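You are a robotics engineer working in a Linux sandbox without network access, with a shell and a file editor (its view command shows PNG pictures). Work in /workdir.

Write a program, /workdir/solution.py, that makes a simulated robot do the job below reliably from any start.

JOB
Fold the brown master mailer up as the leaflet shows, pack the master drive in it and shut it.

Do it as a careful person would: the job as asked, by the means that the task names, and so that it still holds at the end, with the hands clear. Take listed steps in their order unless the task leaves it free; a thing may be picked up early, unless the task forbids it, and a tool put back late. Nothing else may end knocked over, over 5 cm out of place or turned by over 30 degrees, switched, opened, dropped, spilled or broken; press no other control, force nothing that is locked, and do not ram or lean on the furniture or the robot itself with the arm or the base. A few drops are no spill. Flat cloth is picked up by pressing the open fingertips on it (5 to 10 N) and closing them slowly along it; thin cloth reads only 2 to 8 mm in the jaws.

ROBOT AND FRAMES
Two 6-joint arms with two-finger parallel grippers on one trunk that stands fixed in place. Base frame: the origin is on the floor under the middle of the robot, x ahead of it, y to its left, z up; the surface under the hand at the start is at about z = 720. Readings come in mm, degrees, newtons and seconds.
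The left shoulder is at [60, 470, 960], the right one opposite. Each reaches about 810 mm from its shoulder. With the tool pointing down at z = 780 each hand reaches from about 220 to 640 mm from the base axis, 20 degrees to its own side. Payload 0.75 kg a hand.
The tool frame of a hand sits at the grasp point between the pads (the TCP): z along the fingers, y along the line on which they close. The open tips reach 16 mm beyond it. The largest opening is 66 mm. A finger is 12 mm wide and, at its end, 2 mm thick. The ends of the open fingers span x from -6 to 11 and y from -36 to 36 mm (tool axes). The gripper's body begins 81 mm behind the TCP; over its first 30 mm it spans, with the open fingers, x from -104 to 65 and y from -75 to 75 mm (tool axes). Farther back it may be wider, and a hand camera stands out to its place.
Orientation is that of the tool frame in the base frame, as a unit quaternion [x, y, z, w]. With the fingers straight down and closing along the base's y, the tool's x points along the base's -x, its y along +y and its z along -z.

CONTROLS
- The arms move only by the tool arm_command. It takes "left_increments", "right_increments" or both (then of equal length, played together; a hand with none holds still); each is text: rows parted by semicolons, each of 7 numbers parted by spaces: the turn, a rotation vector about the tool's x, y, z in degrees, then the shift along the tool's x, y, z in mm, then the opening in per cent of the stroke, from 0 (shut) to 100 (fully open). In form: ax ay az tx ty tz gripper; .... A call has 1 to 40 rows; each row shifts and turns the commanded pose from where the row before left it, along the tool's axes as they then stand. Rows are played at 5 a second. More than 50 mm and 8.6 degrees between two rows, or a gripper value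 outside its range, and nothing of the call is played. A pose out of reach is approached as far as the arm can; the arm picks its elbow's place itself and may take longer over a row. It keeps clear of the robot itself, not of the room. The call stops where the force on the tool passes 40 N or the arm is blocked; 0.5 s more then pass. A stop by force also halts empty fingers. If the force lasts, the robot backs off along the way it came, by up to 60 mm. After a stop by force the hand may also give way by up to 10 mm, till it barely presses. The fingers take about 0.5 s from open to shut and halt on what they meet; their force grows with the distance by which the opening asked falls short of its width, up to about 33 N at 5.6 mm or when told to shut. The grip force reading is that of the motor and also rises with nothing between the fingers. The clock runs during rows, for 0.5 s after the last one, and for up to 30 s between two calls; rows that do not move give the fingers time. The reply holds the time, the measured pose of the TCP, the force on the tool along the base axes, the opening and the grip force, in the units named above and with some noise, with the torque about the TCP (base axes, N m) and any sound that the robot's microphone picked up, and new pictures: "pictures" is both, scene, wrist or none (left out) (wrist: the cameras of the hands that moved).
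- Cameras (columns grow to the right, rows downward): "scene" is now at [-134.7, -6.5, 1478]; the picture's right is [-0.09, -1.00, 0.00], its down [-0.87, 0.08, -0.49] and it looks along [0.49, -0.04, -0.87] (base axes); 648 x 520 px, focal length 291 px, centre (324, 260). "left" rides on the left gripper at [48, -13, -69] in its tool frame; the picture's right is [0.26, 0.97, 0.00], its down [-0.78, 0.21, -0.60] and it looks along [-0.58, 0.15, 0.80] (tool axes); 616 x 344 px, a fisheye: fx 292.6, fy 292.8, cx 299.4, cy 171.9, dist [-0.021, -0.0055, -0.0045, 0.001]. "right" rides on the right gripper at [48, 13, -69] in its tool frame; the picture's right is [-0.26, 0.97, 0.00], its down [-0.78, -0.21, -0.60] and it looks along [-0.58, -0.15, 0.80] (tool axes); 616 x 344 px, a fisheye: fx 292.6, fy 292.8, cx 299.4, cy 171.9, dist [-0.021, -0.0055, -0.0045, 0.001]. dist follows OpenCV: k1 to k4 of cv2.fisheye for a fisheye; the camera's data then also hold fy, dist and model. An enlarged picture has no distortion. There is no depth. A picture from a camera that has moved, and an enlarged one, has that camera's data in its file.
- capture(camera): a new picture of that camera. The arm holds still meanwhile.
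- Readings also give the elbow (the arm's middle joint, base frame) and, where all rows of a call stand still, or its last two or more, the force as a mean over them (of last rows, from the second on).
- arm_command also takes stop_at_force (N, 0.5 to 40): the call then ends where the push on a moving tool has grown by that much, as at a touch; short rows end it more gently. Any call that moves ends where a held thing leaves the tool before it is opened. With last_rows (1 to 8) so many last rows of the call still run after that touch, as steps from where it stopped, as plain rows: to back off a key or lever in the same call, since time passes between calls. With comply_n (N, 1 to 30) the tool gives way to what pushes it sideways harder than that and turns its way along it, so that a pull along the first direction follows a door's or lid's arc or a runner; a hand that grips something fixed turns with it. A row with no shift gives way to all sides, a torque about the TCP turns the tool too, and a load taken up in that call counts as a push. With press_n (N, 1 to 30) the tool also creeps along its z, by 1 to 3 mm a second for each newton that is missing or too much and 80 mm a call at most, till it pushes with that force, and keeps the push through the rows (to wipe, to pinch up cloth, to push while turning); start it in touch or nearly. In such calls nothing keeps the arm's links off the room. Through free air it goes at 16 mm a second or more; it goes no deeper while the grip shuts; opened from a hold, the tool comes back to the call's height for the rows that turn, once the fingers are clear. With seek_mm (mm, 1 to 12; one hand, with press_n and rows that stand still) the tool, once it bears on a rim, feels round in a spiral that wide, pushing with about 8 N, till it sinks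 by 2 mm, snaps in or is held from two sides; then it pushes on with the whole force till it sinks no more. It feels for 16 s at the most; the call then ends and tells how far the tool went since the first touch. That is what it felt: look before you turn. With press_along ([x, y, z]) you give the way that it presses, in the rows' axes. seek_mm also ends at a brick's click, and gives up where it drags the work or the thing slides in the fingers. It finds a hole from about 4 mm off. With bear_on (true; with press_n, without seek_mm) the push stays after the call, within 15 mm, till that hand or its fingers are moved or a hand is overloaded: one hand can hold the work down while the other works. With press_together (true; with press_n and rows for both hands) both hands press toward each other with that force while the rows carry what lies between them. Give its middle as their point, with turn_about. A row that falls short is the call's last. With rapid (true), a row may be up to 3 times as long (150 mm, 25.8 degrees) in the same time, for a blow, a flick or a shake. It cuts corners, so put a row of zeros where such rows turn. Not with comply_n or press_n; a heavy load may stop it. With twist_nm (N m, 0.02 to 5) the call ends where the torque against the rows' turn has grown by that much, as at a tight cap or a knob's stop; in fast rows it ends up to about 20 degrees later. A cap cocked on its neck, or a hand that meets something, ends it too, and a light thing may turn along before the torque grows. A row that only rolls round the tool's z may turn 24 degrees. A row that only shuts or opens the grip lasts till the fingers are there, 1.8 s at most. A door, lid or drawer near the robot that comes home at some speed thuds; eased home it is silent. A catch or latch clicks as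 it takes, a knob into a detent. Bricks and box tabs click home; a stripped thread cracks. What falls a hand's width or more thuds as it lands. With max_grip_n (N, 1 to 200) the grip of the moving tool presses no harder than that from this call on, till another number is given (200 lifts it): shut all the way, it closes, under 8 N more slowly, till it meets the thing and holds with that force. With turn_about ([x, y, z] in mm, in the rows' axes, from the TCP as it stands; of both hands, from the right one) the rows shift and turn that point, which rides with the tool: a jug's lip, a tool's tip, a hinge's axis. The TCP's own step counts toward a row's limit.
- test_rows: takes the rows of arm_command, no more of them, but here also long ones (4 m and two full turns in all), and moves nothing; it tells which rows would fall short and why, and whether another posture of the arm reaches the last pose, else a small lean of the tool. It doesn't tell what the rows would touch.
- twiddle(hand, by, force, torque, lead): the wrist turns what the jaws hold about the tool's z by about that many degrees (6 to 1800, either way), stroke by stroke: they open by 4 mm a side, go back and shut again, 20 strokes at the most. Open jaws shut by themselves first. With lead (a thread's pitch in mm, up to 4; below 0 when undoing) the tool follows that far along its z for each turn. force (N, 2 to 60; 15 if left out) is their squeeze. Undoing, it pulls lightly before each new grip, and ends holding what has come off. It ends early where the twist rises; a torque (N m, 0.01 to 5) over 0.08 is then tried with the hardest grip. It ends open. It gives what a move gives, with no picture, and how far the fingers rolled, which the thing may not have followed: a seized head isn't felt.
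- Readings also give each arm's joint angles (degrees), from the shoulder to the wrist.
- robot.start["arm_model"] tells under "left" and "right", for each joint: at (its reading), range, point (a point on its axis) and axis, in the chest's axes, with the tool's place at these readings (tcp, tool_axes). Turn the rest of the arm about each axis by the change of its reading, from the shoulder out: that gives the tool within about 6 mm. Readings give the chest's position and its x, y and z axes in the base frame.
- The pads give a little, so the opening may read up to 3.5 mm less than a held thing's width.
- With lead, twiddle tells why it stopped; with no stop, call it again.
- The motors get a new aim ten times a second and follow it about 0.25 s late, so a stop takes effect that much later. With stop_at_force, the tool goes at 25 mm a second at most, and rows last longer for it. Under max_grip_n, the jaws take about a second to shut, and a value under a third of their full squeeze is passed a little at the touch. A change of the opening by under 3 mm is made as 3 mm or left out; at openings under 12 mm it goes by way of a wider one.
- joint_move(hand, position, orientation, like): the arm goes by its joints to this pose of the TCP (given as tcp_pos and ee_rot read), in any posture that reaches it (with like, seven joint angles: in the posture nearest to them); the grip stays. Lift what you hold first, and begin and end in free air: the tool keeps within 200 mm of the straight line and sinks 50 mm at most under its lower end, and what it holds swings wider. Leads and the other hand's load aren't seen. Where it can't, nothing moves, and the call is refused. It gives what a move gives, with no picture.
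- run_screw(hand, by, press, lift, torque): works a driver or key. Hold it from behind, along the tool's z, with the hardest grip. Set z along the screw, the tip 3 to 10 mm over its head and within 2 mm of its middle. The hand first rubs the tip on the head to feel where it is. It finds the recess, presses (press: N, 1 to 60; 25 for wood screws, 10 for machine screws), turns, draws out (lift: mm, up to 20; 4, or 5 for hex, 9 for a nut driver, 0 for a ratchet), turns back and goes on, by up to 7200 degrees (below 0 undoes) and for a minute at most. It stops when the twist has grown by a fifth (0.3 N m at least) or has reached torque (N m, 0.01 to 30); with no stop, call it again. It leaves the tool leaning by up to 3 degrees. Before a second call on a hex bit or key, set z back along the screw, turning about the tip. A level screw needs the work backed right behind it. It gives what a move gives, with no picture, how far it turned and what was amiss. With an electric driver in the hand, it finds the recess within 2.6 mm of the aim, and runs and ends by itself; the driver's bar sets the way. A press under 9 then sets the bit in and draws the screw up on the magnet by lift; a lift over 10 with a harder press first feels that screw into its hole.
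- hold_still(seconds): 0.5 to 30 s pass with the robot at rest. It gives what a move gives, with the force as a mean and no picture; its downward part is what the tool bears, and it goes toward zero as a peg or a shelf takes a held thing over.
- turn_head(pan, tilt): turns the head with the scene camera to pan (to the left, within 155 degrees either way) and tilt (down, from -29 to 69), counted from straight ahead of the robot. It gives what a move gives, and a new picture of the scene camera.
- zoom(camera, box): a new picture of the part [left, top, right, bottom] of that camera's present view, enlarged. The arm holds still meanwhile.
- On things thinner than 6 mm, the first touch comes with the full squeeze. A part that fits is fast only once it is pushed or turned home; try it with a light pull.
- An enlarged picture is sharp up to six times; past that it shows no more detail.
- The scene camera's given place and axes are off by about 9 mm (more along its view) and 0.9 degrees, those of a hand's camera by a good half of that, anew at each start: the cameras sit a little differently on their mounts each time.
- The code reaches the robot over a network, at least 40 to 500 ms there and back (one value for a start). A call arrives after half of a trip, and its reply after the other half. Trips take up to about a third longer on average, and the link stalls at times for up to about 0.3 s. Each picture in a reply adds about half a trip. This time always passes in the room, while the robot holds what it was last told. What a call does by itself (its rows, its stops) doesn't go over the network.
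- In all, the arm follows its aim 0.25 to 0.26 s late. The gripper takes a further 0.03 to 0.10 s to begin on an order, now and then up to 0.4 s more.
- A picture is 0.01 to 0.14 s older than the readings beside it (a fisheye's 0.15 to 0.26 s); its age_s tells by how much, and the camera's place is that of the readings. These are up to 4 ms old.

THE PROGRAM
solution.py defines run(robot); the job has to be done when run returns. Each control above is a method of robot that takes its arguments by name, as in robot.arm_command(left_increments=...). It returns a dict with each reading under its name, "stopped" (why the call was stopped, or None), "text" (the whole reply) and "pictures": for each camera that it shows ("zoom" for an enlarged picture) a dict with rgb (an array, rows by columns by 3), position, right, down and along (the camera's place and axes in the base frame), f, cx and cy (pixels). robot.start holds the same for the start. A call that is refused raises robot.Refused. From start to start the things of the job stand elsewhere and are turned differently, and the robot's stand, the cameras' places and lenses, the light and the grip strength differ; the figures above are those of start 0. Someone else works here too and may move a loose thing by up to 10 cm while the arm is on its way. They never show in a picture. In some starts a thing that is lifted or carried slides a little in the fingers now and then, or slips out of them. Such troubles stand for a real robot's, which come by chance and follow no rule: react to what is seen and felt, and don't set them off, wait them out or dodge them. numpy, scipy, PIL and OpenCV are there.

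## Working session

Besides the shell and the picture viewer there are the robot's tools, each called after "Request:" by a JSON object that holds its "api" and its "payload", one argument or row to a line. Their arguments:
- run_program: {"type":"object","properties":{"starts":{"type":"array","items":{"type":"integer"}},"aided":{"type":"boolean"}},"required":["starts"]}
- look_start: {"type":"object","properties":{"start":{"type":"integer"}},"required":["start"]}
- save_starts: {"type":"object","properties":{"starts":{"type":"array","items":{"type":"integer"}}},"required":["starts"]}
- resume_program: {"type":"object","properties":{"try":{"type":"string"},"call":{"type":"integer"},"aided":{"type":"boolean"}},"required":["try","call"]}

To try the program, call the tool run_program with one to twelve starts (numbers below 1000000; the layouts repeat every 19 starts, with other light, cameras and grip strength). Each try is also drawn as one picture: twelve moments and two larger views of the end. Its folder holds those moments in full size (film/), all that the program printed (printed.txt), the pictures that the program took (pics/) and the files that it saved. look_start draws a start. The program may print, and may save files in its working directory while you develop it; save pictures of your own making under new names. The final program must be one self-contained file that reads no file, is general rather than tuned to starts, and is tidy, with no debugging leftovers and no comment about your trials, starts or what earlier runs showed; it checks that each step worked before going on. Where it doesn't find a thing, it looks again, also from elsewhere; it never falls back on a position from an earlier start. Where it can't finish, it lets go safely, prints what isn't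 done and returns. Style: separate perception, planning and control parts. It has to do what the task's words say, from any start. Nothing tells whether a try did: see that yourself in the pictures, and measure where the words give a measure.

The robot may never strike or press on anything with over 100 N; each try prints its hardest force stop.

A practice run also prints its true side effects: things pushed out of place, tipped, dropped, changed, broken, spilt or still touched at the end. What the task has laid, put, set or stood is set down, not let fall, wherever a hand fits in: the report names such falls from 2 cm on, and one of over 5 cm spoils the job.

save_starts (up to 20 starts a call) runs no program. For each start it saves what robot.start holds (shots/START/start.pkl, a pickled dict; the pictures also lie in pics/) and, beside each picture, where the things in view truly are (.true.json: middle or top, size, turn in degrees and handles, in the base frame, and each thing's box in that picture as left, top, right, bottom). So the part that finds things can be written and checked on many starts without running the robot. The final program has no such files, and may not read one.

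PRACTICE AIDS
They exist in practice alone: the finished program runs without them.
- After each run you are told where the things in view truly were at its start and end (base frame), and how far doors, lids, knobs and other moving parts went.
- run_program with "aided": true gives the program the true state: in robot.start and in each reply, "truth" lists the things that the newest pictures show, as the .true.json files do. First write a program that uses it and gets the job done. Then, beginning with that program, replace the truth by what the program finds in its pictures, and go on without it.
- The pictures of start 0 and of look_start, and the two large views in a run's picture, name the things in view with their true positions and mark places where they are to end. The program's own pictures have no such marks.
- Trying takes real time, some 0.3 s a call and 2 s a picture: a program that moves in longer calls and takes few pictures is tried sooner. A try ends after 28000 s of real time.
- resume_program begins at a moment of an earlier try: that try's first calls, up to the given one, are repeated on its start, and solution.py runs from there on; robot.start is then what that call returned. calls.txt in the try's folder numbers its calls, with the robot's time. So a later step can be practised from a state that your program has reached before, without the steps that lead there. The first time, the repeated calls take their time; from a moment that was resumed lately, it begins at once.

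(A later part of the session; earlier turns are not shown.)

Request:
{"api": "run_program", "payload": {
  "starts": [5000,5001,5002,5003,5004,5005,5006,5007,5008,5009],
  "aided": false
}}

```text
start 5000: the program ran to its end; ended at 642 s after 257 calls; force stops 0; side effects: none; picture: runs/079_start5000/film.png
truly, at the start (base frame, mm): brown master mailer middle [303.0, 136.0, 721.0], turned -63.0 degrees; master drive middle [293.0, -151.0, 730.0], turned -99.0 degrees; brown master mailer inside top [306.0, 137.0, 723.0], turned -63.0 degrees; brown master mailer right front ear middle [279.0, 1.0, 721.0], turned to -0.0 degrees (shut 90.0, open 0.0); brown master mailer right inner wall middle [381.0, -20.0, 721.0], turned to 0.0 degrees (shut 90.0, open 0.0); brown master mailer right wall top middle [367.0, 6.0, 721.0], turned to 0.0 degrees (shut 90.0, open 0.0); brown master mailer right outer wall middle [354.0, 33.0, 721.0], turned to -0.0 degrees (shut 90.0, open 0.0); brown master mailer left back ear middle [327.0, 270.0, 721.0], turned to 0.0 degrees (shut 90.0, open 0.0); brown master mailer left lid wing middle [408.0, 296.0, 721.0], turned to 0.0 degrees (shut 90.0, open 0.0); brown master mailer back wall middle [377.0, 173.0, 721.0], turned to -0.0 degrees (shut 90.0, open 0.0); brown master mailer front wall middle [229.0, 99.0, 721.0], turned to 0.0 degrees (shut 90.0, open 0.0); brown master mailer lid middle [450.0, 209.0, 721.0], turned to -0.0 degrees (shut 90.0, open 0.0); brown master mailer left outer wall middle [251.0, 238.0, 721.0], turned to -0.0 degrees (shut 90.0, open 0.0); brown master mailer right back ear middle [425.0, 74.0, 721.0], turned to 0.0 degrees (shut 90.0, open 0.0); brown master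 mailer left wall top middle [238.0, 265.0, 721.0], turned to 0.0 degrees (shut 90.0, open 0.0); brown master mailer tuck flap middle [519.0, 244.0, 721.0], turned to -0.0 degrees (shut 90.0, open 0.0)
truly, at the end (base frame, mm): brown master mailer middle [349.0, 48.0, 721.0], turned -84.0 degrees; master drive middle [351.0, 44.0, 733.0], turned -85.0 degrees; brown master mailer inside top [353.0, 49.0, 723.0], turned -84.0 degrees; microphone grille middle [270.0, -345.0, 753.0], turned -90.0 degrees; microphone capsule middle [360.0, -345.0, 745.0], turned -90.0 degrees; microphone sleeve middle [450.0, -345.0, 768.0], turned -90.0 degrees; brown master mailer left wall top middle [341.0, 133.0, 775.0], turned to 80.6 degrees (shut 90.0, open 0.0); brown master mailer left outer wall middle [341.0, 136.0, 748.0], turned to 89.5 degrees (shut 90.0, open 0.0); brown master mailer left front ear middle [309.0, 130.0, 747.0], turned to 89.5 degrees (shut 90.0, open 0.0); brown master mailer left inner wall middle [342.0, 129.0, 750.0], turned to 98.6 degrees (shut 90.0, open 0.0); brown master mailer left lid wing middle [342.0, 122.0, 753.0], turned to 98.5 degrees (shut 90.0, open 0.0); brown master mailer left back ear middle [372.0, 136.0, 746.0], turned to 89.5 degrees (shut 90.0, open 0.0); brown master mailer right wall top middle [358.0, -37.0, 775.0], turned to 80.9 degrees (shut 90.0, open 0.0); brown master mailer right front ear middle [326.0, -40.0, 747.0], turned to 89.5 degrees (shut 90.0, open 0.0); brown master mailer right outer wall middle [358.0, -40.0, 748.0], turned to 89.5 degrees (shut 90.0, open 0.0); valve microphone chassis middle [380.0, -485.0, 796.0], turned -90.0 degrees
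truly, parts that move: brown master mailer right front ear turns from 90 (shut) to 0 (open) degrees: -0 at the start, -24.5 to 172 on the way, 89.5 at the end; brown master mailer right inner wall turns from 90 (shut) to 0 (open) degrees: 0 at the start, -5 to 100.2 on the way, 98.3 at the end; brown master mailer right wall top turns from 90 (shut) to 0 (open) degrees: 0 at the start, -7.1 to 98.2 on the way, 80.9 at the end; brown master mailer right outer wall turns from 90 (shut) to 0 (open) degrees: -0 at the start, -0.1 to 90.5 on the way, 89.5 at the end; brown master mailer left back ear turns from 90 (shut) to 0 (open) degrees: 0 at the start, -33.6 to 159 on the way, 89.5 at the end; brown master mailer left lid wing turns from 90 (shut) to 0 (open) degrees: 0 at the start, -32.5 to 172 on the way, 98.5 at the end; brown master mailer back wall turns from 90 (shut) to 0 (open) degrees: -0 at the start, -0.1 to 92.4 on the way, 91.4 at the end; brown master mailer front wall turns from 90 (shut) to 0 (open) degrees: 0 at the start, -0.1 to 147 on the way, 89.1 at the end
The mailer is folded, packed and shut.

start 5001: the program ran to its end; ended at 622 s after 249 calls; force stops 0; side effects: none; picture: runs/079_start5001/film.png
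truly, at the start (base frame, mm): brown master mailer middle [293.0, 35.0, 721.0], turned -111.0 degrees; master drive middle [366.0, -249.0, 730.0], turned 8.0 degrees; brown master mailer inside top [297.0, 34.0, 723.0], turned -111.0 degrees; brown master mailer left outer wall middle [333.0, 143.0, 721.0], turned to -0.0 degrees (shut 90.0, open 0.0); brown master mailer left back ear middle [408.0, 109.0, 721.0], turned to 0.0 degrees (shut 90.0, open 0.0); brown master mailer back wall middle [371.0, 6.0, 721.0], turned to -0.0 degrees (shut 90.0, open 0.0); brown master mailer left wall top middle [344.0, 171.0, 721.0], turned to 0.0 degrees (shut 90.0, open 0.0); brown master mailer right back ear middle [331.0, -96.0, 721.0], turned to 0.0 degrees (shut 90.0, open 0.0); brown master mailer right inner wall middle [232.0, -128.0, 721.0], turned to 0.0 degrees (shut 90.0, open 0.0); brown master mailer right wall top middle [242.0, -101.0, 721.0], turned to 0.0 degrees (shut 90.0, open 0.0); brown master mailer left inner wall middle [354.0, 198.0, 721.0], turned to 0.0 degrees (shut 90.0, open 0.0); brown master mailer left front ear middle [255.0, 166.0, 721.0], turned to -0.0 degrees (shut 90.0, open 0.0); brown master mailer right outer wall middle [253.0, -73.0, 721.0], turned to -0.0 degrees (shut 90.0, open 0.0); brown master mailer front wall middle [215.0, 64.0, 721.0], turned to 0.0 degrees (shut 90.0, open 0.0); brown master mailer right lid wing middle [414.0, -113.0, 721.0], turned to 0.0 degrees (shut 90.0, open 0.0); brown master mailer left lid wing middle [482.0, 67.0, 721.0], turned to 0.0 degrees (shut 90.0, open 0.0)
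truly, at the end (base frame, mm): brown master mailer middle [341.0, 51.0, 721.0], turned -89.0 degrees; master drive middle [341.0, 50.0, 733.0], turned 91.0 degrees; brown master mailer inside top [345.0, 51.0, 723.0], turned -89.0 degrees; brown master mailer left wall top middle [339.0, 136.0, 775.0], turned to 79.0 degrees (shut 90.0, open 0.0); microphone grille middle [220.0, -445.0, 753.0], turned -90.0 degrees; microphone sleeve middle [400.0, -445.0, 768.0], turned -90.0 degrees; brown master mailer left outer wall middle [339.0, 139.0, 748.0], turned to 89.6 degrees (shut 90.0, open 0.0); brown master mailer left front ear middle [307.0, 135.0, 747.0], turned to 89.5 degrees (shut 90.0, open 0.0); brown master mailer left inner wall middle [339.0, 132.0, 750.0], turned to 100.1 degrees (shut 90.0, open 0.0); brown master mailer left lid wing middle [339.0, 124.0, 753.0], turned to 99.9 degrees (shut 90.0, open 0.0); microphone capsule middle [310.0, -445.0, 745.0], turned -90.0 degrees; brown master mailer left back ear middle [370.0, 136.0, 746.0], turned to 89.5 degrees (shut 90.0, open 0.0); brown master mailer right wall top middle [343.0, -35.0, 775.0], turned to 82.2 degrees (shut 90.0, open 0.0); brown master mailer right outer wall middle [343.0, -38.0, 748.0], turned to 89.5 degrees (shut 90.0, open 0.0); brown master mailer right front ear middle [311.0, -35.0, 747.0], turned to 89.5 degrees (shut 90.0, open 0.0); brown master mailer right inner wall middle [343.0, -31.0, 749.0], turned to 97.0 degrees (shut 90.0, open 0.0)
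truly, parts that move: brown master mailer left outer wall turns from 90 (shut) to 0 (open) degrees: -0 at the start, -0 to 90.5 on the way, 89.6 at the end; brown master mailer left back ear turns from 90 (shut) to 0 (open) degrees: 0 at the start, -45.7 to 165 on the way, 89.5 at the end; brown master mailer back wall turns from 90 (shut) to 0 (open) degrees: -0 at the start, -0.1 to 92.4 on the way, 91.3 at the end; brown master mailer left wall top turns from 90 (shut) to 0 (open) degrees: 0 at the start, 0 to 99.5 on the way, 79 at the end; brown master mailer right back ear turns from 90 (shut) to 0 (open) degrees: 0 at the start, -21.2 to 160.2 on the way, 89.5 at the end; brown master mailer right inner wall turns from 90 (shut) to 0 (open) degrees: 0 at the start, -3.4 to 98.5 on the way, 97 at the end; brown master mailer right wall top turns from 90 (shut) to 0 (open) degrees: 0 at the start, -4.9 to 98.8 on the way, 82.2 at the end; brown master mailer left inner wall turns from 90 (shut) to 0 (open) degrees: 0 at the start, 0 to 110.9 on the way, 100.1 at the end
The mailer is folded, packed and shut.

start 5002: the program ran to its end; ended at 693 s after 295 calls; force stops 0; side effects: none; picture: runs/079_start5002/film.png
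truly, at the start (base frame, mm): brown master mailer middle [351.0, -3.0, 721.0], turned -66.0 degrees; master drive middle [392.0, -247.0, 730.0], turned 13.0 degrees; brown master mailer inside top [355.0, -2.0, 723.0], turned -66.0 degrees; brown master mailer left outer wall middle [305.0, 102.0, 721.0], turned to -0.0 degrees (shut 90.0, open 0.0); brown master mailer left back ear middle [382.0, 130.0, 721.0], turned to 0.0 degrees (shut 90.0, open 0.0); microphone sleeve middle [450.0, -445.0, 768.0], turned -90.0 degrees; brown master mailer left wall top middle [293.0, 129.0, 721.0], turned to 0.0 degrees (shut 90.0, open 0.0); brown master mailer back wall middle [427.0, 30.0, 721.0], turned to -0.0 degrees (shut 90.0, open 0.0); brown master mailer left inner wall middle [281.0, 156.0, 721.0], turned to 0.0 degrees (shut 90.0, open 0.0); brown master mailer left front ear middle [232.0, 64.0, 721.0], turned to -0.0 degrees (shut 90.0, open 0.0); brown master mailer front wall middle [276.0, -37.0, 721.0], turned to 0.0 degrees (shut 90.0, open 0.0); brown master mailer left lid wing middle [464.0, 151.0, 721.0], turned to 0.0 degrees (shut 90.0, open 0.0); microphone capsule middle [360.0, -445.0, 745.0], turned -90.0 degrees; microphone grille middle [270.0, -445.0, 753.0], turned -90.0 degrees; brown master mailer lid middle [502.0, 63.0, 721.0], turned to -0.0 degrees (shut 90.0, open 0.0); brown master mailer right outer wall middle [398.0, -109.0, 721.0], turned to -0.0 degrees (shut 90.0, open 0.0)
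truly, at the end (base frame, mm): brown master mailer middle [359.0, 50.0, 721.0], turned -89.0 degrees; master drive middle [485.0, -244.0, 747.0], turned 92.0 degrees; brown master mailer inside top [363.0, 50.0, 723.0], turned -89.0 degrees; brown master mailer left wall top middle [357.0, 135.0, 775.0], turned to 79.8 degrees (shut 90.0, open 0.0); brown master mailer left lid wing middle [441.0, 126.0, 828.0], turned to 99.4 degrees (shut 90.0, open 0.0); microphone grille middle [270.0, -445.0, 753.0], turned -90.0 degrees; brown master mailer left outer wall middle [357.0, 139.0, 748.0], turned to 89.5 degrees (shut 90.0, open 0.0); brown master mailer left front ear middle [325.0, 135.0, 747.0], turned to 89.5 degrees (shut 90.0, open 0.0); brown master mailer left inner wall middle [357.0, 132.0, 750.0], turned to 99.3 degrees (shut 90.0, open 0.0); microphone capsule middle [360.0, -445.0, 745.0], turned -90.0 degrees; brown master mailer left back ear middle [389.0, 136.0, 747.0], turned to 89.5 degrees (shut 90.0, open 0.0); microphone sleeve middle [450.0, -445.0, 768.0], turned -90.0 degrees; brown master mailer right wall top middle [361.0, -35.0, 775.0], turned to 80.7 degrees (shut 90.0, open 0.0); brown master mailer right lid wing middle [444.0, -22.0, 828.0], turned to 100.4 degrees (shut 90.0, open 0.0); brown master mailer right front ear middle [329.0, -36.0, 747.0], turned to 89.5 degrees (shut 90.0, open 0.0); brown master mailer right outer wall middle [361.0, -38.0, 748.0], turned to 89.5 degrees (shut 90.0, open 0.0)
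truly, parts that move: brown master mailer left outer wall turns from 90 (shut) to 0 (open) degrees: -0 at the start, -0.1 to 90.5 on the way, 89.5 at the end; brown master mailer left back ear turns from 90 (shut) to 0 (open) degrees: 0 at the start, -33.8 to 160.8 on the way, 89.5 at the end; brown master mailer left wall top turns from 90 (shut) to 0 (open) degrees: 0 at the start, 0 to 99.6 on the way, 79.8 at the end; brown master mailer back wall turns from 90 (shut) to 0 (open) degrees: -0 at the start, -0.1 to 92.4 on the way, 89.1 at the end; brown master mailer left inner wall turns from 90 (shut) to 0 (open) degrees: 0 at the start, 0 to 103.8 on the way, 99.3 at the end; brown master mailer left front ear turns from 90 (shut) to 0 (open) degrees: -0 at the start, -21.3 to 159.6 on the way, 89.5 at the end; brown master mailer front wall turns from 90 (shut) to 0 (open) degrees: 0 at the start, -0.1 to 145.8 on the way, 90.1 at the end; brown master mailer left lid wing turns from 90 (shut) to 0 (open) degrees: 0 at the start, -33.5 to 172 on the way, 99.4 at the end
packing the drive: the fingers missed the drive
packing the drive: the drive has moved
packing the drive: the drive has moved
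packing the drive: the drive has moved
Not done: packing the drive, shutting the lid

start 5003: the program ran to its end; ended at 637 s after 241 calls; force stops 0; side effects: none; picture: runs/079_start5003/film.png
truly, at the start (base frame, mm): brown master mailer middle [278.0, 118.0, 721.0], turned -83.0 degrees; master drive middle [467.0, -90.0, 730.0], turned 107.0 degrees; brown master mailer inside top [282.0, 118.0, 723.0], turned -83.0 degrees; brown master mailer left lid wing middle [432.0, 232.0, 721.0], turned to 0.0 degrees (shut 90.0, open 0.0); brown master mailer left back ear middle [347.0, 236.0, 721.0], turned to 0.0 degrees (shut 90.0, open 0.0); brown master mailer lid middle [442.0, 137.0, 721.0], turned to -0.0 degrees (shut 90.0, open 0.0); brown master mailer back wall middle [361.0, 127.0, 721.0], turned to -0.0 degrees (shut 90.0, open 0.0); brown master mailer left outer wall middle [265.0, 232.0, 721.0], turned to -0.0 degrees (shut 90.0, open 0.0); brown master mailer left wall top middle [262.0, 261.0, 721.0], turned to 0.0 degrees (shut 90.0, open 0.0); brown master mailer tuck flap middle [519.0, 146.0, 721.0], turned to -0.0 degrees (shut 90.0, open 0.0); brown master mailer left inner wall middle [258.0, 291.0, 721.0], turned to 0.0 degrees (shut 90.0, open 0.0); brown master mailer right inner wall middle [299.0, -55.0, 721.0], turned to 0.0 degrees (shut 90.0, open 0.0); brown master mailer right wall top middle [295.0, -26.0, 721.0], turned to 0.0 degrees (shut 90.0, open 0.0); brown master mailer right outer wall middle [292.0, 3.0, 721.0], turned to -0.0 degrees (shut 90.0, open 0.0); brown master mailer right lid wing middle [454.0, 41.0, 721.0], turned to 0.0 degrees (shut 90.0, open 0.0); brown master mailer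 right front ear middle [210.0, -1.0, 721.0], turned to -0.0 degrees (shut 90.0, open 0.0)
truly, at the end (base frame, mm): brown master mailer middle [352.0, 41.0, 721.0], turned -86.0 degrees; master drive middle [353.0, 38.0, 733.0], turned 93.0 degrees; brown master mailer inside top [356.0, 41.0, 723.0], turned -86.0 degrees; microphone grille middle [270.0, -295.0, 753.0], turned -90.0 degrees; microphone capsule middle [360.0, -295.0, 745.0], turned -90.0 degrees; microphone sleeve middle [450.0, -295.0, 768.0], turned -90.0 degrees; brown master mailer left wall top middle [346.0, 126.0, 775.0], turned to 79.5 degrees (shut 90.0, open 0.0); valve microphone chassis middle [380.0, -435.0, 796.0], turned -90.0 degrees; brown master mailer left outer wall middle [346.0, 129.0, 748.0], turned to 89.6 degrees (shut 90.0, open 0.0); brown master mailer left front ear middle [314.0, 123.0, 747.0], turned to 89.5 degrees (shut 90.0, open 0.0); brown master mailer left inner wall middle [346.0, 122.0, 750.0], turned to 99.6 degrees (shut 90.0, open 0.0); brown master mailer left lid wing middle [346.0, 115.0, 753.0], turned to 98.5 degrees (shut 90.0, open 0.0); brown master mailer left back ear middle [377.0, 128.0, 746.0], turned to 89.5 degrees (shut 90.0, open 0.0); brown master mailer right wall top middle [357.0, -44.0, 775.0], turned to 81.1 degrees (shut 90.0, open 0.0); brown master mailer right front ear middle [325.0, -47.0, 747.0], turned to 89.5 degrees (shut 90.0, open 0.0); brown master mailer right outer wall middle [358.0, -48.0, 748.0], turned to 89.5 degrees (shut 90.0, open 0.0)
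truly, parts that move: brown master mailer left lid wing turns from 90 (shut) to 0 (open) degrees: 0 at the start, -34.9 to 172 on the way, 98.5 at the end; brown master mailer left back ear turns from 90 (shut) to 0 (open) degrees: 0 at the start, -40.5 to 160.2 on the way, 89.5 at the end; brown master mailer lid turns from 90 (shut) to 0 (open) degrees: -0 at the start, -75.5 to 91 on the way, 91 at the end; brown master mailer back wall turns from 90 (shut) to 0 (open) degrees: -0 at the start, -0.1 to 151.4 on the way, 91.4 at the end; brown master mailer left outer wall turns from 90 (shut) to 0 (open) degrees: -0 at the start, -0.1 to 90.5 on the way, 89.6 at the end; brown master mailer left wall top turns from 90 (shut) to 0 (open) degrees: 0 at the start, 0 to 99.5 on the way, 79.5 at the end; brown master mailer tuck flap turns from 90 (shut) to 0 (open) degrees: -0 at the start, -0 to 120.7 on the way, 88.5 at the end; brown master mailer left inner wall turns from 90 (shut) to 0 (open) degrees: 0 at the start, 0 to 110 on the way, 99.6 at the end
The mailer is folded, packed and shut.

start 5004: the program ran to its end; ended at 732 s after 251 calls; force stops 0; side effects: none; picture: runs/079_start5004/film.png
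truly, at the start (base frame, mm): brown master mailer middle [345.0, 90.0, 721.0], turned -125.0 degrees; master drive middle [491.0, -219.0, 730.0], turned -123.0 degrees; brown master mailer inside top [348.0, 88.0, 723.0], turned -125.0 degrees; brown master mailer left outer wall middle [411.0, 184.0, 721.0], turned to -0.0 degrees (shut 90.0, open 0.0); brown master mailer left wall top middle [428.0, 209.0, 721.0], turned to 0.0 degrees (shut 90.0, open 0.0); brown master mailer left back ear middle [475.0, 133.0, 721.0], turned to 0.0 degrees (shut 90.0, open 0.0); brown master mailer left front ear middle [341.0, 227.0, 721.0], turned to -0.0 degrees (shut 90.0, open 0.0); brown master mailer back wall middle [413.0, 42.0, 721.0], turned to -0.0 degrees (shut 90.0, open 0.0); brown master mailer left inner wall middle [445.0, 233.0, 721.0], turned to 0.0 degrees (shut 90.0, open 0.0); brown master mailer front wall middle [277.0, 137.0, 721.0], turned to 0.0 degrees (shut 90.0, open 0.0); brown master mailer right lid wing middle [426.0, -84.0, 721.0], turned to 0.0 degrees (shut 90.0, open 0.0); brown master mailer right back ear middle [349.0, -47.0, 721.0], turned to 0.0 degrees (shut 90.0, open 0.0); brown master mailer left lid wing middle [536.0, 74.0, 721.0], turned to 0.0 degrees (shut 90.0, open 0.0); brown master mailer lid middle [480.0, -4.0, 721.0], turned to -0.0 degrees (shut 90.0, open 0.0); brown master mailer right outer wall middle [279.0, -4.0, 721.0], turned to -0.0 degrees (shut 90.0, open 0.0); microphone sleeve middle [450.0, -395.0, 768.0], turned -90.0 degrees
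truly, at the end (base frame, mm): brown master mailer middle [353.0, 55.0, 721.0], turned -90.0 degrees; master drive middle [350.0, 55.0, 733.0], turned -89.0 degrees; brown master mailer inside top [357.0, 55.0, 723.0], turned -90.0 degrees; microphone grille middle [270.0, -395.0, 753.0], turned -90.0 degrees; brown master mailer left wall top middle [352.0, 141.0, 775.0], turned to 80.4 degrees (shut 90.0, open 0.0); microphone capsule middle [360.0, -395.0, 745.0], turned -90.0 degrees; microphone sleeve middle [450.0, -395.0, 768.0], turned -90.0 degrees; brown master mailer left outer wall middle [352.0, 144.0, 748.0], turned to 89.5 degrees (shut 90.0, open 0.0); brown master mailer left front ear middle [320.0, 140.0, 747.0], turned to 89.5 degrees (shut 90.0, open 0.0); brown master mailer left inner wall middle [352.0, 137.0, 750.0], turned to 98.7 degrees (shut 90.0, open 0.0); brown master mailer left lid wing middle [352.0, 129.0, 753.0], turned to 101.0 degrees (shut 90.0, open 0.0); brown master mailer left back ear middle [384.0, 140.0, 746.0], turned to 89.5 degrees (shut 90.0, open 0.0); brown master mailer right wall top middle [353.0, -30.0, 775.0], turned to 84.0 degrees (shut 90.0, open 0.0); brown master mailer right outer wall middle [353.0, -33.0, 748.0], turned to 89.5 degrees (shut 90.0, open 0.0); brown master mailer right front ear middle [320.0, -30.0, 747.0], turned to 89.5 degrees (shut 90.0, open 0.0); brown master mailer right inner wall middle [353.0, -26.0, 749.0], turned to 95.2 degrees (shut 90.0, open 0.0)
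truly, parts that move: brown master mailer left outer wall turns from 90 (shut) to 0 (open) degrees: -0 at the start, -0 to 90.5 on the way, 89.5 at the end; brown master mailer left wall top turns from 90 (shut) to 0 (open) degrees: 0 at the start, 0 to 99.4 on the way, 80.4 at the end; brown master mailer left back ear turns from 90 (shut) to 0 (open) degrees: 0 at the start, -40.6 to 163.5 on the way, 89.5 at the end; brown master mailer left front ear turns from 90 (shut) to 0 (open) degrees: -0 at the start, -32.7 to 158.9 on the way, 89.5 at the end; brown master mailer back wall turns from 90 (shut) to 0 (open) degrees: -0 at the start, -0.1 to 151.4 on the way, 91.4 at the end; brown master mailer left inner wall turns from 90 (shut) to 0 (open) degrees: 0 at the start, 0 to 105.1 on the way, 98.7 at the end; brown master mailer front wall turns from 90 (shut) to 0 (open) degrees: 0 at the start, -0.1 to 149.7 on the way, 89.1 at the end; brown master mailer right lid wing turns from 90 (shut) to 0 (open) degrees: 0 at the start, -0.3 to 172 on the way, 100.1 at the end
The mailer is folded, packed and shut.

start 5005: the program ran to its end; ended at 614 s after 257 calls; force stops 0; side effects: none; picture: runs/079_start5005/film.png
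truly, at the start (base frame, mm): brown master mailer middle [368.0, 140.0, 721.0], turned -66.0 degrees; master drive middle [410.0, -192.0, 730.0], turned -6.0 degrees; brown master mailer inside top [371.0, 142.0, 723.0], turned -66.0 degrees; brown master mailer left lid wing middle [480.0, 296.0, 721.0], turned to 0.0 degrees (shut 90.0, open 0.0); brown master mailer right front ear middle [338.0, 7.0, 721.0], turned to -0.0 degrees (shut 90.0, open 0.0); brown master mailer left back ear middle [397.0, 274.0, 721.0], turned to 0.0 degrees (shut 90.0, open 0.0); brown master mailer right inner wall middle [438.0, -19.0, 721.0], turned to 0.0 degrees (shut 90.0, open 0.0); brown master mailer right wall top middle [427.0, 8.0, 721.0], turned to 0.0 degrees (shut 90.0, open 0.0); brown master mailer right outer wall middle [414.0, 35.0, 721.0], turned to -0.0 degrees (shut 90.0, open 0.0); brown master mailer lid middle [518.0, 207.0, 721.0], turned to -0.0 degrees (shut 90.0, open 0.0); brown master mailer tuck flap middle [589.0, 239.0, 721.0], turned to -0.0 degrees (shut 90.0, open 0.0); brown master mailer left wall top middle [309.0, 272.0, 721.0], turned to 0.0 degrees (shut 90.0, open 0.0); brown master mailer left inner wall middle [297.0, 299.0, 721.0], turned to 0.0 degrees (shut 90.0, open 0.0); brown master mailer left outer wall middle [321.0, 245.0, 721.0], turned to -0.0 degrees (shut 90.0, open 0.0); brown master mailer back wall middle [443.0, 174.0, 721.0], turned to -0.0 degrees (shut 90.0, open 0.0); microphone grille middle [270.0, -295.0, 753.0], turned -90.0 degrees
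truly, at the end (base frame, mm): brown master mailer middle [347.0, 39.0, 721.0], turned -84.0 degrees; brown master mailer inside top [351.0, 39.0, 723.0], turned -84.0 degrees; microphone grille middle [270.0, -295.0, 753.0], turned -90.0 degrees; microphone capsule middle [360.0, -295.0, 745.0], turned -90.0 degrees; microphone sleeve middle [450.0, -295.0, 768.0], turned -90.0 degrees; brown master mailer left wall top middle [337.0, 123.0, 775.0], turned to 79.4 degrees (shut 90.0, open 0.0); valve microphone chassis middle [380.0, -435.0, 796.0], turned -90.0 degrees; brown master mailer right wall top middle [356.0, -46.0, 775.0], turned to 81.0 degrees (shut 90.0, open 0.0); brown master mailer left outer wall middle [337.0, 127.0, 748.0], turned to 89.6 degrees (shut 90.0, open 0.0); brown master mailer left inner wall middle [338.0, 120.0, 750.0], turned to 99.7 degrees (shut 90.0, open 0.0); brown master mailer left front ear middle [305.0, 120.0, 747.0], turned to 89.5 degrees (shut 90.0, open 0.0); brown master mailer left lid wing middle [339.0, 113.0, 753.0], turned to 98.2 degrees (shut 90.0, open 0.0); brown master mailer left back ear middle [368.0, 127.0, 746.0], turned to 89.5 degrees (shut 90.0, open 0.0); brown master mailer right front ear middle [324.0, -49.0, 747.0], turned to 89.5 degrees (shut 90.0, open 0.0); brown master mailer right outer wall middle [357.0, -49.0, 748.0], turned to 89.5 degrees (shut 90.0, open 0.0); brown master mailer right inner wall middle [356.0, -42.0, 750.0], turned to 98.1 degrees (shut 90.0, open 0.0)
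truly, parts that move: brown master mailer left lid wing turns from 90 (shut) to 0 (open) degrees: 0 at the start, -35.1 to 172 on the way, 98.2 at the end; brown master mailer right front ear turns from 90 (shut) to 0 (open) degrees: -0 at the start, -25.5 to 172 on the way, 89.5 at the end; brown master mailer left back ear turns from 90 (shut) to 0 (open) degrees: 0 at the start, -35.1 to 160.9 on the way, 89.5 at the end; brown master mailer right inner wall turns from 90 (shut) to 0 (open) degrees: 0 at the start, -4.6 to 99.8 on the way, 98.1 at the end; brown master mailer right wall top turns from 90 (shut) to 0 (open) degrees: 0 at the start, -6.3 to 98.6 on the way, 81 at the end; brown master mailer right outer wall turns from 90 (shut) to 0 (open) degrees: -0 at the start, -0 to 90.6 on the way, 89.5 at the end; brown master mailer lid turns from 90 (shut) to 0 (open) degrees: -0 at the start, -73.3 to 91.2 on the way, 91.2 at the end; brown master mailer tuck flap turns from 90 (shut) to 0 (open) degrees: -0 at the start, -0 to 123.7 on the way, 88.3 at the end
The mailer is folded, packed and shut.

start 5006: the program ran to its end; ended at 646 s after 272 calls; force stops 0; side effects: none; picture: runs/079_start5006/film.png
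truly, at the start (base frame, mm): brown master mailer middle [283.0, 114.0, 721.0], turned -130.0 degrees; master drive middle [472.0, -147.0, 730.0], turned -13.0 degrees; brown master mailer inside top [286.0, 111.0, 723.0], turned -130.0 degrees; brown master mailer right lid wing middle [349.0, -66.0, 721.0], turned to 0.0 degrees (shut 90.0, open 0.0); brown master mailer right back ear middle [276.0, -23.0, 721.0], turned to 0.0 degrees (shut 90.0, open 0.0); brown master mailer lid middle [410.0, 9.0, 721.0], turned to -0.0 degrees (shut 90.0, open 0.0); brown master mailer left outer wall middle [357.0, 202.0, 721.0], turned to -0.0 degrees (shut 90.0, open 0.0); brown master mailer tuck flap middle [470.0, -41.0, 721.0], turned to -0.0 degrees (shut 90.0, open 0.0); brown master mailer front wall middle [220.0, 166.0, 721.0], turned to 0.0 degrees (shut 90.0, open 0.0); brown master mailer left wall top middle [376.0, 225.0, 721.0], turned to 0.0 degrees (shut 90.0, open 0.0); brown master mailer left front ear middle [290.0, 250.0, 721.0], turned to -0.0 degrees (shut 90.0, open 0.0); brown master mailer back wall middle [347.0, 61.0, 721.0], turned to -0.0 degrees (shut 90.0, open 0.0); brown master mailer left back ear middle [416.0, 146.0, 721.0], turned to 0.0 degrees (shut 90.0, open 0.0); brown master mailer left inner wall middle [394.0, 248.0, 721.0], turned to 0.0 degrees (shut 90.0, open 0.0); brown master mailer right outer wall middle [210.0, 25.0, 721.0], turned to -0.0 degrees (shut 90.0, open 0.0); brown master mailer right wall top middle [191.0, 2.0, 721.0], turned to 0.0 degrees (shut 90.0, open 0.0)
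truly, at the end (base frame, mm): brown master mailer middle [338.0, 57.0, 721.0], turned -90.0 degrees; master drive middle [335.0, 59.0, 733.0], turned -90.0 degrees; brown master mailer inside top [342.0, 57.0, 723.0], turned -90.0 degrees; microphone sleeve middle [400.0, -345.0, 768.0], turned -90.0 degrees; microphone grille middle [220.0, -345.0, 753.0], turned -90.0 degrees; microphone capsule middle [310.0, -345.0, 745.0], turned -90.0 degrees; brown master mailer left wall top middle [337.0, 142.0, 775.0], turned to 79.9 degrees (shut 90.0, open 0.0); brown master mailer left outer wall middle [337.0, 145.0, 748.0], turned to 89.6 degrees (shut 90.0, open 0.0); brown master mailer left front ear middle [305.0, 142.0, 747.0], turned to 89.5 degrees (shut 90.0, open 0.0); brown master mailer left inner wall middle [337.0, 138.0, 750.0], turned to 99.2 degrees (shut 90.0, open 0.0); brown master mailer left lid wing middle [337.0, 131.0, 753.0], turned to 97.9 degrees (shut 90.0, open 0.0); brown master mailer left back ear middle [368.0, 142.0, 746.0], turned to 89.5 degrees (shut 90.0, open 0.0); brown master mailer right wall top middle [338.0, -29.0, 775.0], turned to 80.4 degrees (shut 90.0, open 0.0); valve microphone chassis middle [330.0, -485.0, 796.0], turned -90.0 degrees; brown master mailer right outer wall middle [338.0, -32.0, 748.0], turned to 89.5 degrees (shut 90.0, open 0.0); brown master mailer right front ear middle [306.0, -29.0, 747.0], turned to 89.5 degrees (shut 90.0, open 0.0)
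truly, parts that move: brown master mailer right lid wing turns from 90 (shut) to 0 (open) degrees: 0 at the start, -0.4 to 172 on the way, 102.1 at the end; brown master mailer right back ear turns from 90 (shut) to 0 (open) degrees: 0 at the start, -13.4 to 153.9 on the way, 89.5 at the end; brown master mailer lid turns from 90 (shut) to 0 (open) degrees: -0 at the start, -76.2 to 91.3 on the way, 91.3 at the end; brown master mailer left outer wall turns from 90 (shut) to 0 (open) degrees: -0 at the start, -4.4 to 90.5 on the way, 89.6 at the end; brown master mailer tuck flap turns from 90 (shut) to 0 (open) degrees: -0 at the start, -0.7 to 117.1 on the way, 88.2 at the end; brown master mailer front wall turns from 90 (shut) to 0 (open) degrees: 0 at the start, -0.1 to 145.5 on the way, 89.3 at the end; brown master mailer left wall top turns from 90 (shut) to 0 (open) degrees: 0 at the start, 0 to 99.5 on the way, 79.9 at the end; brown master mailer left front ear turns from 90 (shut) to 0 (open) degrees: -0 at the start, -20.8 to 172 on the way, 89.5 at the end
folding the left ears in: the back ear does not stay in
The mailer is folded, packed and shut.

start 5007: the program ran to its end; ended at 634 s after 249 calls; force stops 0; side effects: none; picture: runs/079_start5007/film.png
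truly, at the start (base frame, mm): brown master mailer middle [304.0, 232.0, 721.0], turned -86.0 degrees; master drive middle [319.0, -111.0, 730.0], turned -27.0 degrees; brown master mailer inside top [308.0, 232.0, 723.0], turned -86.0 degrees; brown master mailer right inner wall middle [317.0, 58.0, 721.0], turned to 0.0 degrees (shut 90.0, open 0.0); brown master mailer right wall top middle [315.0, 87.0, 721.0], turned to 0.0 degrees (shut 90.0, open 0.0); brown master mailer right outer wall middle [312.0, 117.0, 721.0], turned to -0.0 degrees (shut 90.0, open 0.0); brown master mailer right back ear middle [394.0, 128.0, 721.0], turned to 0.0 degrees (shut 90.0, open 0.0); brown master mailer right front ear middle [231.0, 117.0, 721.0], turned to -0.0 degrees (shut 90.0, open 0.0); brown master mailer left outer wall middle [296.0, 347.0, 721.0], turned to -0.0 degrees (shut 90.0, open 0.0); brown master mailer left wall top middle [294.0, 376.0, 721.0], turned to 0.0 degrees (shut 90.0, open 0.0); brown master mailer right lid wing middle [476.0, 148.0, 721.0], turned to 0.0 degrees (shut 90.0, open 0.0); brown master mailer left back ear middle [378.0, 347.0, 721.0], turned to 0.0 degrees (shut 90.0, open 0.0); brown master mailer left inner wall middle [292.0, 406.0, 721.0], turned to 0.0 degrees (shut 90.0, open 0.0); microphone grille middle [270.0, -245.0, 753.0], turned -90.0 degrees; microphone sleeve middle [450.0, -245.0, 768.0], turned -90.0 degrees; brown master mailer left front ear middle [215.0, 336.0, 721.0], turned to -0.0 degrees (shut 90.0, open 0.0)
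truly, at the end (base frame, mm): brown master mailer middle [365.0, 55.0, 721.0], turned -85.0 degrees; master drive middle [365.0, 47.0, 733.0], turned -86.0 degrees; brown master mailer inside top [369.0, 56.0, 723.0], turned -85.0 degrees; microphone grille middle [270.0, -245.0, 753.0], turned -90.0 degrees; microphone capsule middle [360.0, -245.0, 745.0], turned -90.0 degrees; microphone sleeve middle [450.0, -245.0, 768.0], turned -90.0 degrees; valve microphone chassis middle [380.0, -385.0, 796.0], turned -90.0 degrees; brown master mailer left wall top middle [358.0, 140.0, 775.0], turned to 81.3 degrees (shut 90.0, open 0.0); brown master mailer left outer wall middle [358.0, 144.0, 748.0], turned to 89.5 degrees (shut 90.0, open 0.0); brown master mailer left front ear middle [326.0, 138.0, 747.0], turned to 89.5 degrees (shut 90.0, open 0.0); brown master mailer left inner wall middle [358.0, 136.0, 750.0], turned to 97.9 degrees (shut 90.0, open 0.0); brown master mailer left lid wing middle [359.0, 129.0, 753.0], turned to 98.0 degrees (shut 90.0, open 0.0); brown master mailer left back ear middle [389.0, 143.0, 746.0], turned to 89.5 degrees (shut 90.0, open 0.0); brown master mailer right wall top middle [372.0, -30.0, 775.0], turned to 80.4 degrees (shut 90.0, open 0.0); brown master mailer right front ear middle [340.0, -32.0, 747.0], turned to 89.5 degrees (shut 90.0, open 0.0); brown master mailer right outer wall middle [372.0, -33.0, 748.0], turned to 89.5 degrees (shut 90.0, open 0.0)
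truly, parts that move: brown master mailer right inner wall turns from 90 (shut) to 0 (open) degrees: 0 at the start, -2.3 to 100.2 on the way, 98.7 at the end; brown master mailer right wall top turns from 90 (shut) to 0 (open) degrees: 0 at the start, -3.2 to 98.4 on the way, 80.4 at the end; brown master mailer right outer wall turns from 90 (shut) to 0 (open) degrees: -0 at the start, -0.2 to 90.6 on the way, 89.5 at the end; brown master mailer right back ear turns from 90 (shut) to 0 (open) degrees: 0 at the start, -17.1 to 162.3 on the way, 89.5 at the end; brown master mailer right front ear turns from 90 (shut) to 0 (open) degrees: -0 at the start, -34.6 to 172 on the way, 89.5 at the end; brown master mailer left outer wall turns from 90 (shut) to 0 (open) degrees: -0 at the start, -0.1 to 90.5 on the way, 89.5 at the end; brown master mailer left wall top turns from 90 (shut) to 0 (open) degrees: 0 at the start, 0 to 99.5 on the way, 81.3 at the end; brown master mailer right lid wing turns from 90 (shut) to 0 (open) degrees: 0 at the start, 0 to 172 on the way, 102.2 at the end
The mailer is folded, packed and shut.

start 5008: the program ran to its end; ended at 591 s after 241 calls; force stops 0; side effects: none; picture: runs/079_start5008/film.png
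truly, at the start (base frame, mm): brown master mailer middle [286.0, 143.0, 721.0], turned -82.0 degrees; master drive middle [261.0, -158.0, 730.0], turned -126.0 degrees; brown master mailer inside top [290.0, 144.0, 723.0], turned -82.0 degrees; brown master mailer left back ear middle [351.0, 263.0, 721.0], turned to 0.0 degrees (shut 90.0, open 0.0); brown master mailer right wall top middle [306.0, 0.0, 721.0], turned to 0.0 degrees (shut 90.0, open 0.0); brown master mailer back wall middle [368.0, 155.0, 721.0], turned to -0.0 degrees (shut 90.0, open 0.0); brown master mailer right inner wall middle [310.0, -29.0, 721.0], turned to 0.0 degrees (shut 90.0, open 0.0); brown master mailer right outer wall middle [302.0, 29.0, 721.0], turned to -0.0 degrees (shut 90.0, open 0.0); brown master mailer left lid wing middle [436.0, 262.0, 721.0], turned to 0.0 degrees (shut 90.0, open 0.0); brown master mailer left outer wall middle [270.0, 257.0, 721.0], turned to -0.0 degrees (shut 90.0, open 0.0); brown master mailer right front ear middle [220.0, 23.0, 721.0], turned to -0.0 degrees (shut 90.0, open 0.0); brown master mailer left wall top middle [266.0, 287.0, 721.0], turned to 0.0 degrees (shut 90.0, open 0.0); brown master mailer lid middle [449.0, 166.0, 721.0], turned to -0.0 degrees (shut 90.0, open 0.0); brown master mailer left inner wall middle [261.0, 316.0, 721.0], turned to 0.0 degrees (shut 90.0, open 0.0); brown master mailer right back ear middle [382.0, 46.0, 721.0], turned to 0.0 degrees (shut 90.0, open 0.0); brown master mailer left front ear middle [190.0, 240.0, 721.0], turned to -0.0 degrees (shut 90.0, open 0.0)
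truly, at the end (base frame, mm): brown master mailer middle [346.0, 44.0, 721.0], turned -88.0 degrees; master drive middle [350.0, 41.0, 733.0], turned -88.0 degrees; brown master mailer inside top [350.0, 44.0, 723.0], turned -88.0 degrees; microphone grille middle [270.0, -295.0, 753.0], turned -90.0 degrees; microphone capsule middle [360.0, -295.0, 745.0], turned -90.0 degrees; microphone sleeve middle [450.0, -295.0, 768.0], turned -90.0 degrees; brown master mailer left wall top middle [342.0, 129.0, 775.0], turned to 82.4 degrees (shut 90.0, open 0.0); valve microphone chassis middle [380.0, -435.0, 796.0], turned -90.0 degrees; brown master mailer left outer wall middle [342.0, 132.0, 748.0], turned to 89.5 degrees (shut 90.0, open 0.0); brown master mailer left front ear middle [310.0, 127.0, 747.0], turned to 89.5 degrees (shut 90.0, open 0.0); brown master mailer left inner wall middle [343.0, 125.0, 749.0], turned to 96.8 degrees (shut 90.0, open 0.0); brown master mailer right wall top middle [349.0, -42.0, 775.0], turned to 83.8 degrees (shut 90.0, open 0.0); brown master mailer left lid wing middle [343.0, 118.0, 753.0], turned to 98.6 degrees (shut 90.0, open 0.0); brown master mailer left back ear middle [374.0, 130.0, 746.0], turned to 89.5 degrees (shut 90.0, open 0.0); brown master mailer right front ear middle [317.0, -43.0, 747.0], turned to 89.5 degrees (shut 90.0, open 0.0); brown master mailer right outer wall middle [349.0, -45.0, 748.0], turned to 89.5 degrees (shut 90.0, open 0.0)
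truly, parts that move: brown master mailer left back ear turns from 90 (shut) to 0 (open) degrees: 0 at the start, -39 to 159.7 on the way, 89.5 at the end; brown master mailer right wall top turns from 90 (shut) to 0 (open) degrees: 0 at the start, -5.9 to 97.9 on the way, 83.8 at the end; brown master mailer back wall turns from 90 (shut) to 0 (open) degrees: -0 at the start, -0.1 to 92.4 on the way, 91.1 at the end; brown master mailer right inner wall turns from 90 (shut) to 0 (open) degrees: 0 at the start, -4.3 to 96.3 on the way, 95.4 at the end; brown master mailer right outer wall turns from 90 (shut) to 0 (open) degrees: -0 at the start, -0.1 to 90.6 on the way, 89.5 at the end; brown master mailer left lid wing turns from 90 (shut) to 0 (open) degrees: 0 at the start, -34.6 to 172 on the way, 98.6 at the end; brown master mailer left outer wall turns from 90 (shut) to 0 (open) degrees: -0 at the start, -0 to 90.6 on the way, 89.5 at the end; brown master mailer right front ear turns from 90 (shut) to 0 (open) degrees: -0 at the start, -15 to 172 on the way, 89.5 at the end
The mailer is folded, packed and shut.

start 5009: the program ran to its end; ended at 577 s after 227 calls; force stops 0; side effects: none; picture: runs/079_start5009/film.png
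truly, at the start (base frame, mm): brown master mailer middle [315.0, 104.0, 721.0], turned -88.0 degrees; master drive middle [510.0, -174.0, 730.0], turned -57.0 degrees; brown master mailer inside top [319.0, 104.0, 723.0], turned -88.0 degrees; brown master mailer left back ear middle [392.0, 217.0, 721.0], turned to 0.0 degrees (shut 90.0, open 0.0); brown master mailer left outer wall middle [310.0, 219.0, 721.0], turned to -0.0 degrees (shut 90.0, open 0.0); brown master mailer back wall middle [398.0, 107.0, 721.0], turned to -0.0 degrees (shut 90.0, open 0.0); brown master mailer left wall top middle [309.0, 249.0, 721.0], turned to 0.0 degrees (shut 90.0, open 0.0); brown master mailer left lid wing middle [477.0, 207.0, 721.0], turned to 0.0 degrees (shut 90.0, open 0.0); brown master mailer left inner wall middle [308.0, 278.0, 721.0], turned to 0.0 degrees (shut 90.0, open 0.0); brown master mailer lid middle [479.0, 110.0, 721.0], turned to -0.0 degrees (shut 90.0, open 0.0); brown master mailer left front ear middle [229.0, 210.0, 721.0], turned to -0.0 degrees (shut 90.0, open 0.0); brown master mailer front wall middle [232.0, 101.0, 721.0], turned to 0.0 degrees (shut 90.0, open 0.0); brown master mailer right back ear middle [401.0, -2.0, 721.0], turned to 0.0 degrees (shut 90.0, open 0.0); brown master mailer tuck flap middle [557.0, 114.0, 721.0], turned to -0.0 degrees (shut 90.0, open 0.0); brown master mailer right inner wall middle [322.0, -70.0, 721.0], turned to 0.0 degrees (shut 90.0, open 0.0); brown master mailer right lid wing middle [484.0, 14.0, 721.0], turned to 0.0 degrees (shut 90.0, open 0.0)
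truly, at the end (base frame, mm): brown master mailer middle [350.0, 48.0, 721.0], turned -88.0 degrees; master drive middle [348.0, 43.0, 733.0], turned -88.0 degrees; brown master mailer inside top [354.0, 48.0, 723.0], turned -88.0 degrees; microphone grille middle [270.0, -345.0, 753.0], turned -90.0 degrees; microphone capsule middle [360.0, -345.0, 745.0], turned -90.0 degrees; microphone sleeve middle [450.0, -345.0, 768.0], turned -90.0 degrees; brown master mailer left wall top middle [347.0, 133.0, 775.0], turned to 79.0 degrees (shut 90.0, open 0.0); brown master mailer left outer wall middle [347.0, 137.0, 748.0], turned to 89.6 degrees (shut 90.0, open 0.0); brown master mailer left front ear middle [315.0, 132.0, 747.0], turned to 89.5 degrees (shut 90.0, open 0.0); brown master mailer left inner wall middle [347.0, 130.0, 750.0], turned to 100.1 degrees (shut 90.0, open 0.0); brown master mailer left lid wing middle [347.0, 122.0, 753.0], turned to 98.8 degrees (shut 90.0, open 0.0); brown master mailer left back ear middle [378.0, 134.0, 746.0], turned to 89.5 degrees (shut 90.0, open 0.0); brown master mailer right wall top middle [353.0, -37.0, 775.0], turned to 80.9 degrees (shut 90.0, open 0.0); brown master mailer right front ear middle [321.0, -38.0, 747.0], turned to 89.5 degrees (shut 90.0, open 0.0); brown master mailer right outer wall middle [353.0, -40.0, 748.0], turned to 89.5 degrees (shut 90.0, open 0.0); valve microphone chassis middle [380.0, -485.0, 796.0], turned -90.0 degrees
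truly, parts that move: brown master mailer left back ear turns from 90 (shut) to 0 (open) degrees: 0 at the start, -41.8 to 164.2 on the way, 89.5 at the end; brown master mailer left outer wall turns from 90 (shut) to 0 (open) degrees: -0 at the start, -0 to 90.6 on the way, 89.6 at the end; brown master mailer back wall turns from 90 (shut) to 0 (open) degrees: -0 at the start, -0.1 to 92.4 on the way, 91.2 at the end; brown master mailer left wall top turns from 90 (shut) to 0 (open) degrees: 0 at the start, 0 to 99.5 on the way, 79 at the end; brown master mailer left lid wing turns from 90 (shut) to 0 (open) degrees: 0 at the start, -34 to 172 on the way, 98.8 at the end; brown master mailer left inner wall turns from 90 (shut) to 0 (open) degrees: 0 at the start, 0 to 101.3 on the way, 100.1 at the end; brown master mailer lid turns from 90 (shut) to 0 (open) degrees: -0 at the start, -75.8 to 91.2 on the way, 91.2 at the end; brown master mailer left front ear turns from 90 (shut) to 0 (open) degrees: -0 at the start, -21 to 158.2 on the way, 89.5 at the end
The mailer is folded, packed and shut.
```

```bash
cd /workdir; ls runs/079_start5002 runs/079_start5002/film; cat runs/079_start5002/printed.txt; cut -c1-220 runs/079_start5002/calls.txt | sed -n '215,262p'; ls runs/079_start5002/pics | grep png | tail -40 | tr '\n' ' '
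```

```text
runs/079_start5002:
calls.txt
film
film.png
pics
printed.txt
solution.py

runs/079_start5002/film:
00_0s.png
01_22s.png
02_63s.png
03_88s.png
04_118s.png
05_155s.png
06_225s.png
07_284s.png
08_360s.png
09_449s.png
10_620s.png
11_693s.png
packing the drive: the fingers missed the drive
packing the drive: the drive has moved
packing the drive: the drive has moved
packing the drive: the drive has moved
Not done: packing the drive, shutting the lid
215 575.3 s zoom
216 576.0 s zoom
217 576.6 s zoom
218 577.3 s zoom
219 578.0 s zoom
220 578.6 s zoom
221 579.2 s zoom
222 585.0 s arm_command
223 586.5 s arm_command
224 586.9 s zoom
225 588.9 s arm_command
226 591.0 s arm_command
227 593.2 s arm_command
228 594.7 s arm_command
229 596.6 s arm_command
230 597.6 s arm_command
231 598.9 s arm_command
232 600.7 s arm_command
233 602.6 s arm_command
234 604.2 s arm_command
235 608.5 s arm_command
236 608.9 s zoom
237 610.3 s arm_command
238 610.7 s zoom
239 611.4 s zoom
240 612.0 s zoom
241 612.7 s zoom
242 613.2 s zoom
243 613.9 s zoom
244 614.5 s zoom
245 620.0 s arm_command
246 621.5 s arm_command
247 621.9 s zoom
248 623.5 s arm_command
249 625.4 s arm_command
250 626.4 s arm_command
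251 627.7 s arm_command
252 629.1 s arm_command
253 631.0 s arm_command
254 632.5 s arm_command
255 636.6 s arm_command
256 637.0 s zoom
257 638.4 s arm_command
258 638.7 s zoom
259 639.5 s zoom
260 640.1 s zoom
261 640.8 s zoom
262 641.4 s zoom
232_zoom.png 235_zoom.png 241_zoom.png 247_zoom.png 255_zoom.png 258_zoom.png 259_zoom.png 260_zoom.png 261_zoom.png 262_zoom.png 263_zoom.png 264_zoom.png 268_zoom.png 280_zoom.png 282_zoom.png 283_zoom.png 284_zoom.png 285_zoom.png 286_zoom.png 287_zoom.png 288_zoom.png 292_zoom.png 301_zoom.png 303_zoom.png 304_zoom.png 305_zoom.png 306_zoom.png 307_zoom.png 308_zoom.png 309_zoom.png 312_zoom.png 322_zoom.png 324_zoom.png 325_zoom.png 326_zoom.png 327_zoom.png 328_zoom.png 329_zoom.png 330_zoom.png 333_zoom.png 
```

View /workdir/runs/079_start5002/film.png

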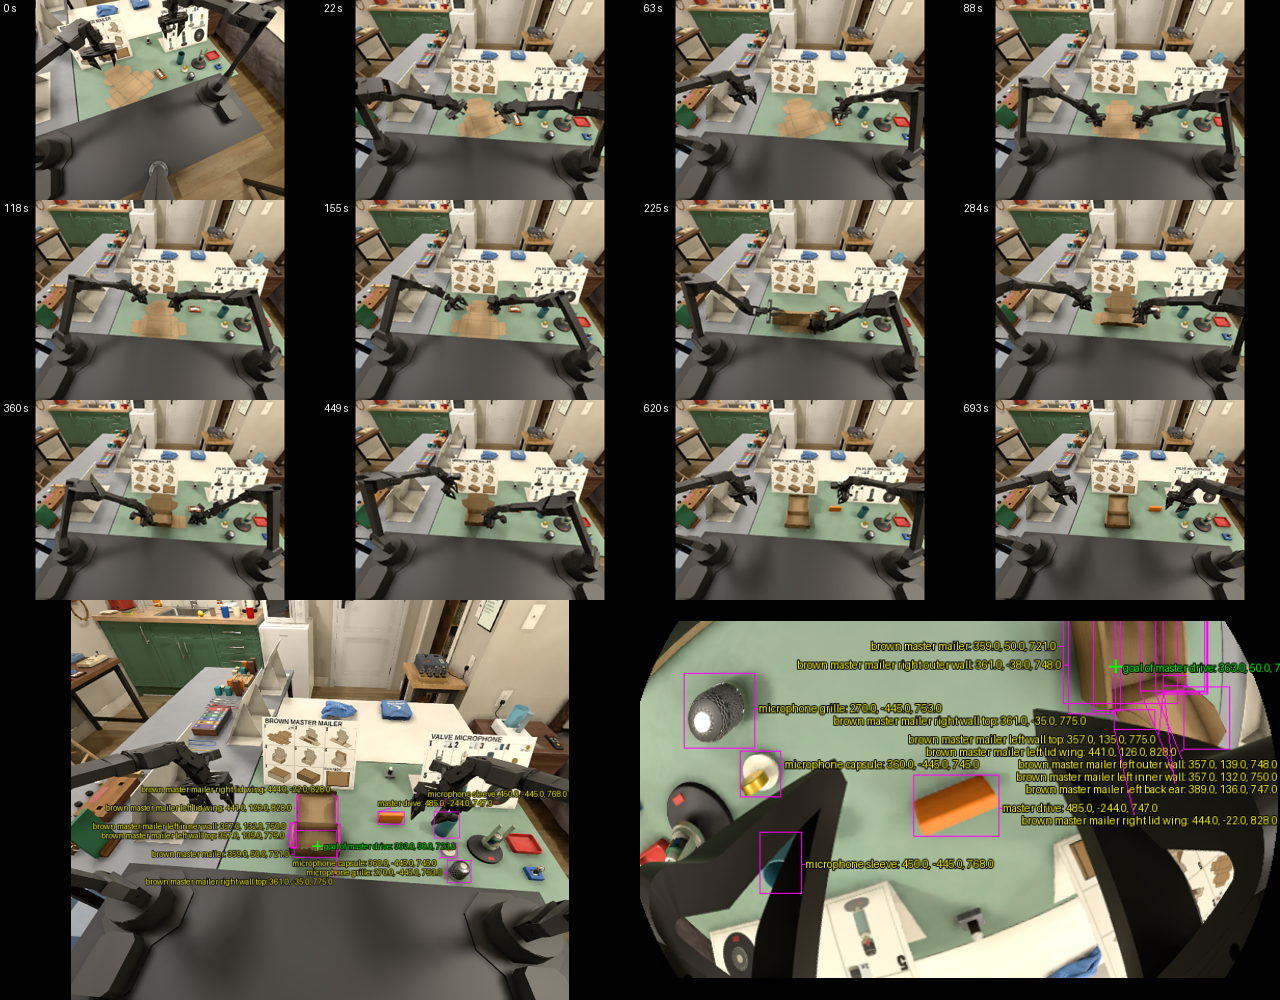

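```bash
cd /workdir; cat /tmp/mont.py; python3 /tmp/mont.py runs/079_start5002 258 263 264 268 280 288
```

```text
import sys,cv2,numpy as np,glob
d=sys.argv[1]; ns=sys.argv[2:]
ims=[]
for n in ns:
    f=glob.glob(f"{d}/pics/{int(n):03d}_*.png")[0]
    im=cv2.resize(cv2.imread(f),(486,390)); cv2.putText(im,n,(5,25),0,0.8,(0,255,255),2); ims.append(im)
while len(ims)%4: ims.append(np.zeros_like(ims[0]))
cv2.imwrite('/tmp/m.png',np.vstack([np.hstack(ims[i:i+4]) for i in range(0,len(ims),4)]))
```

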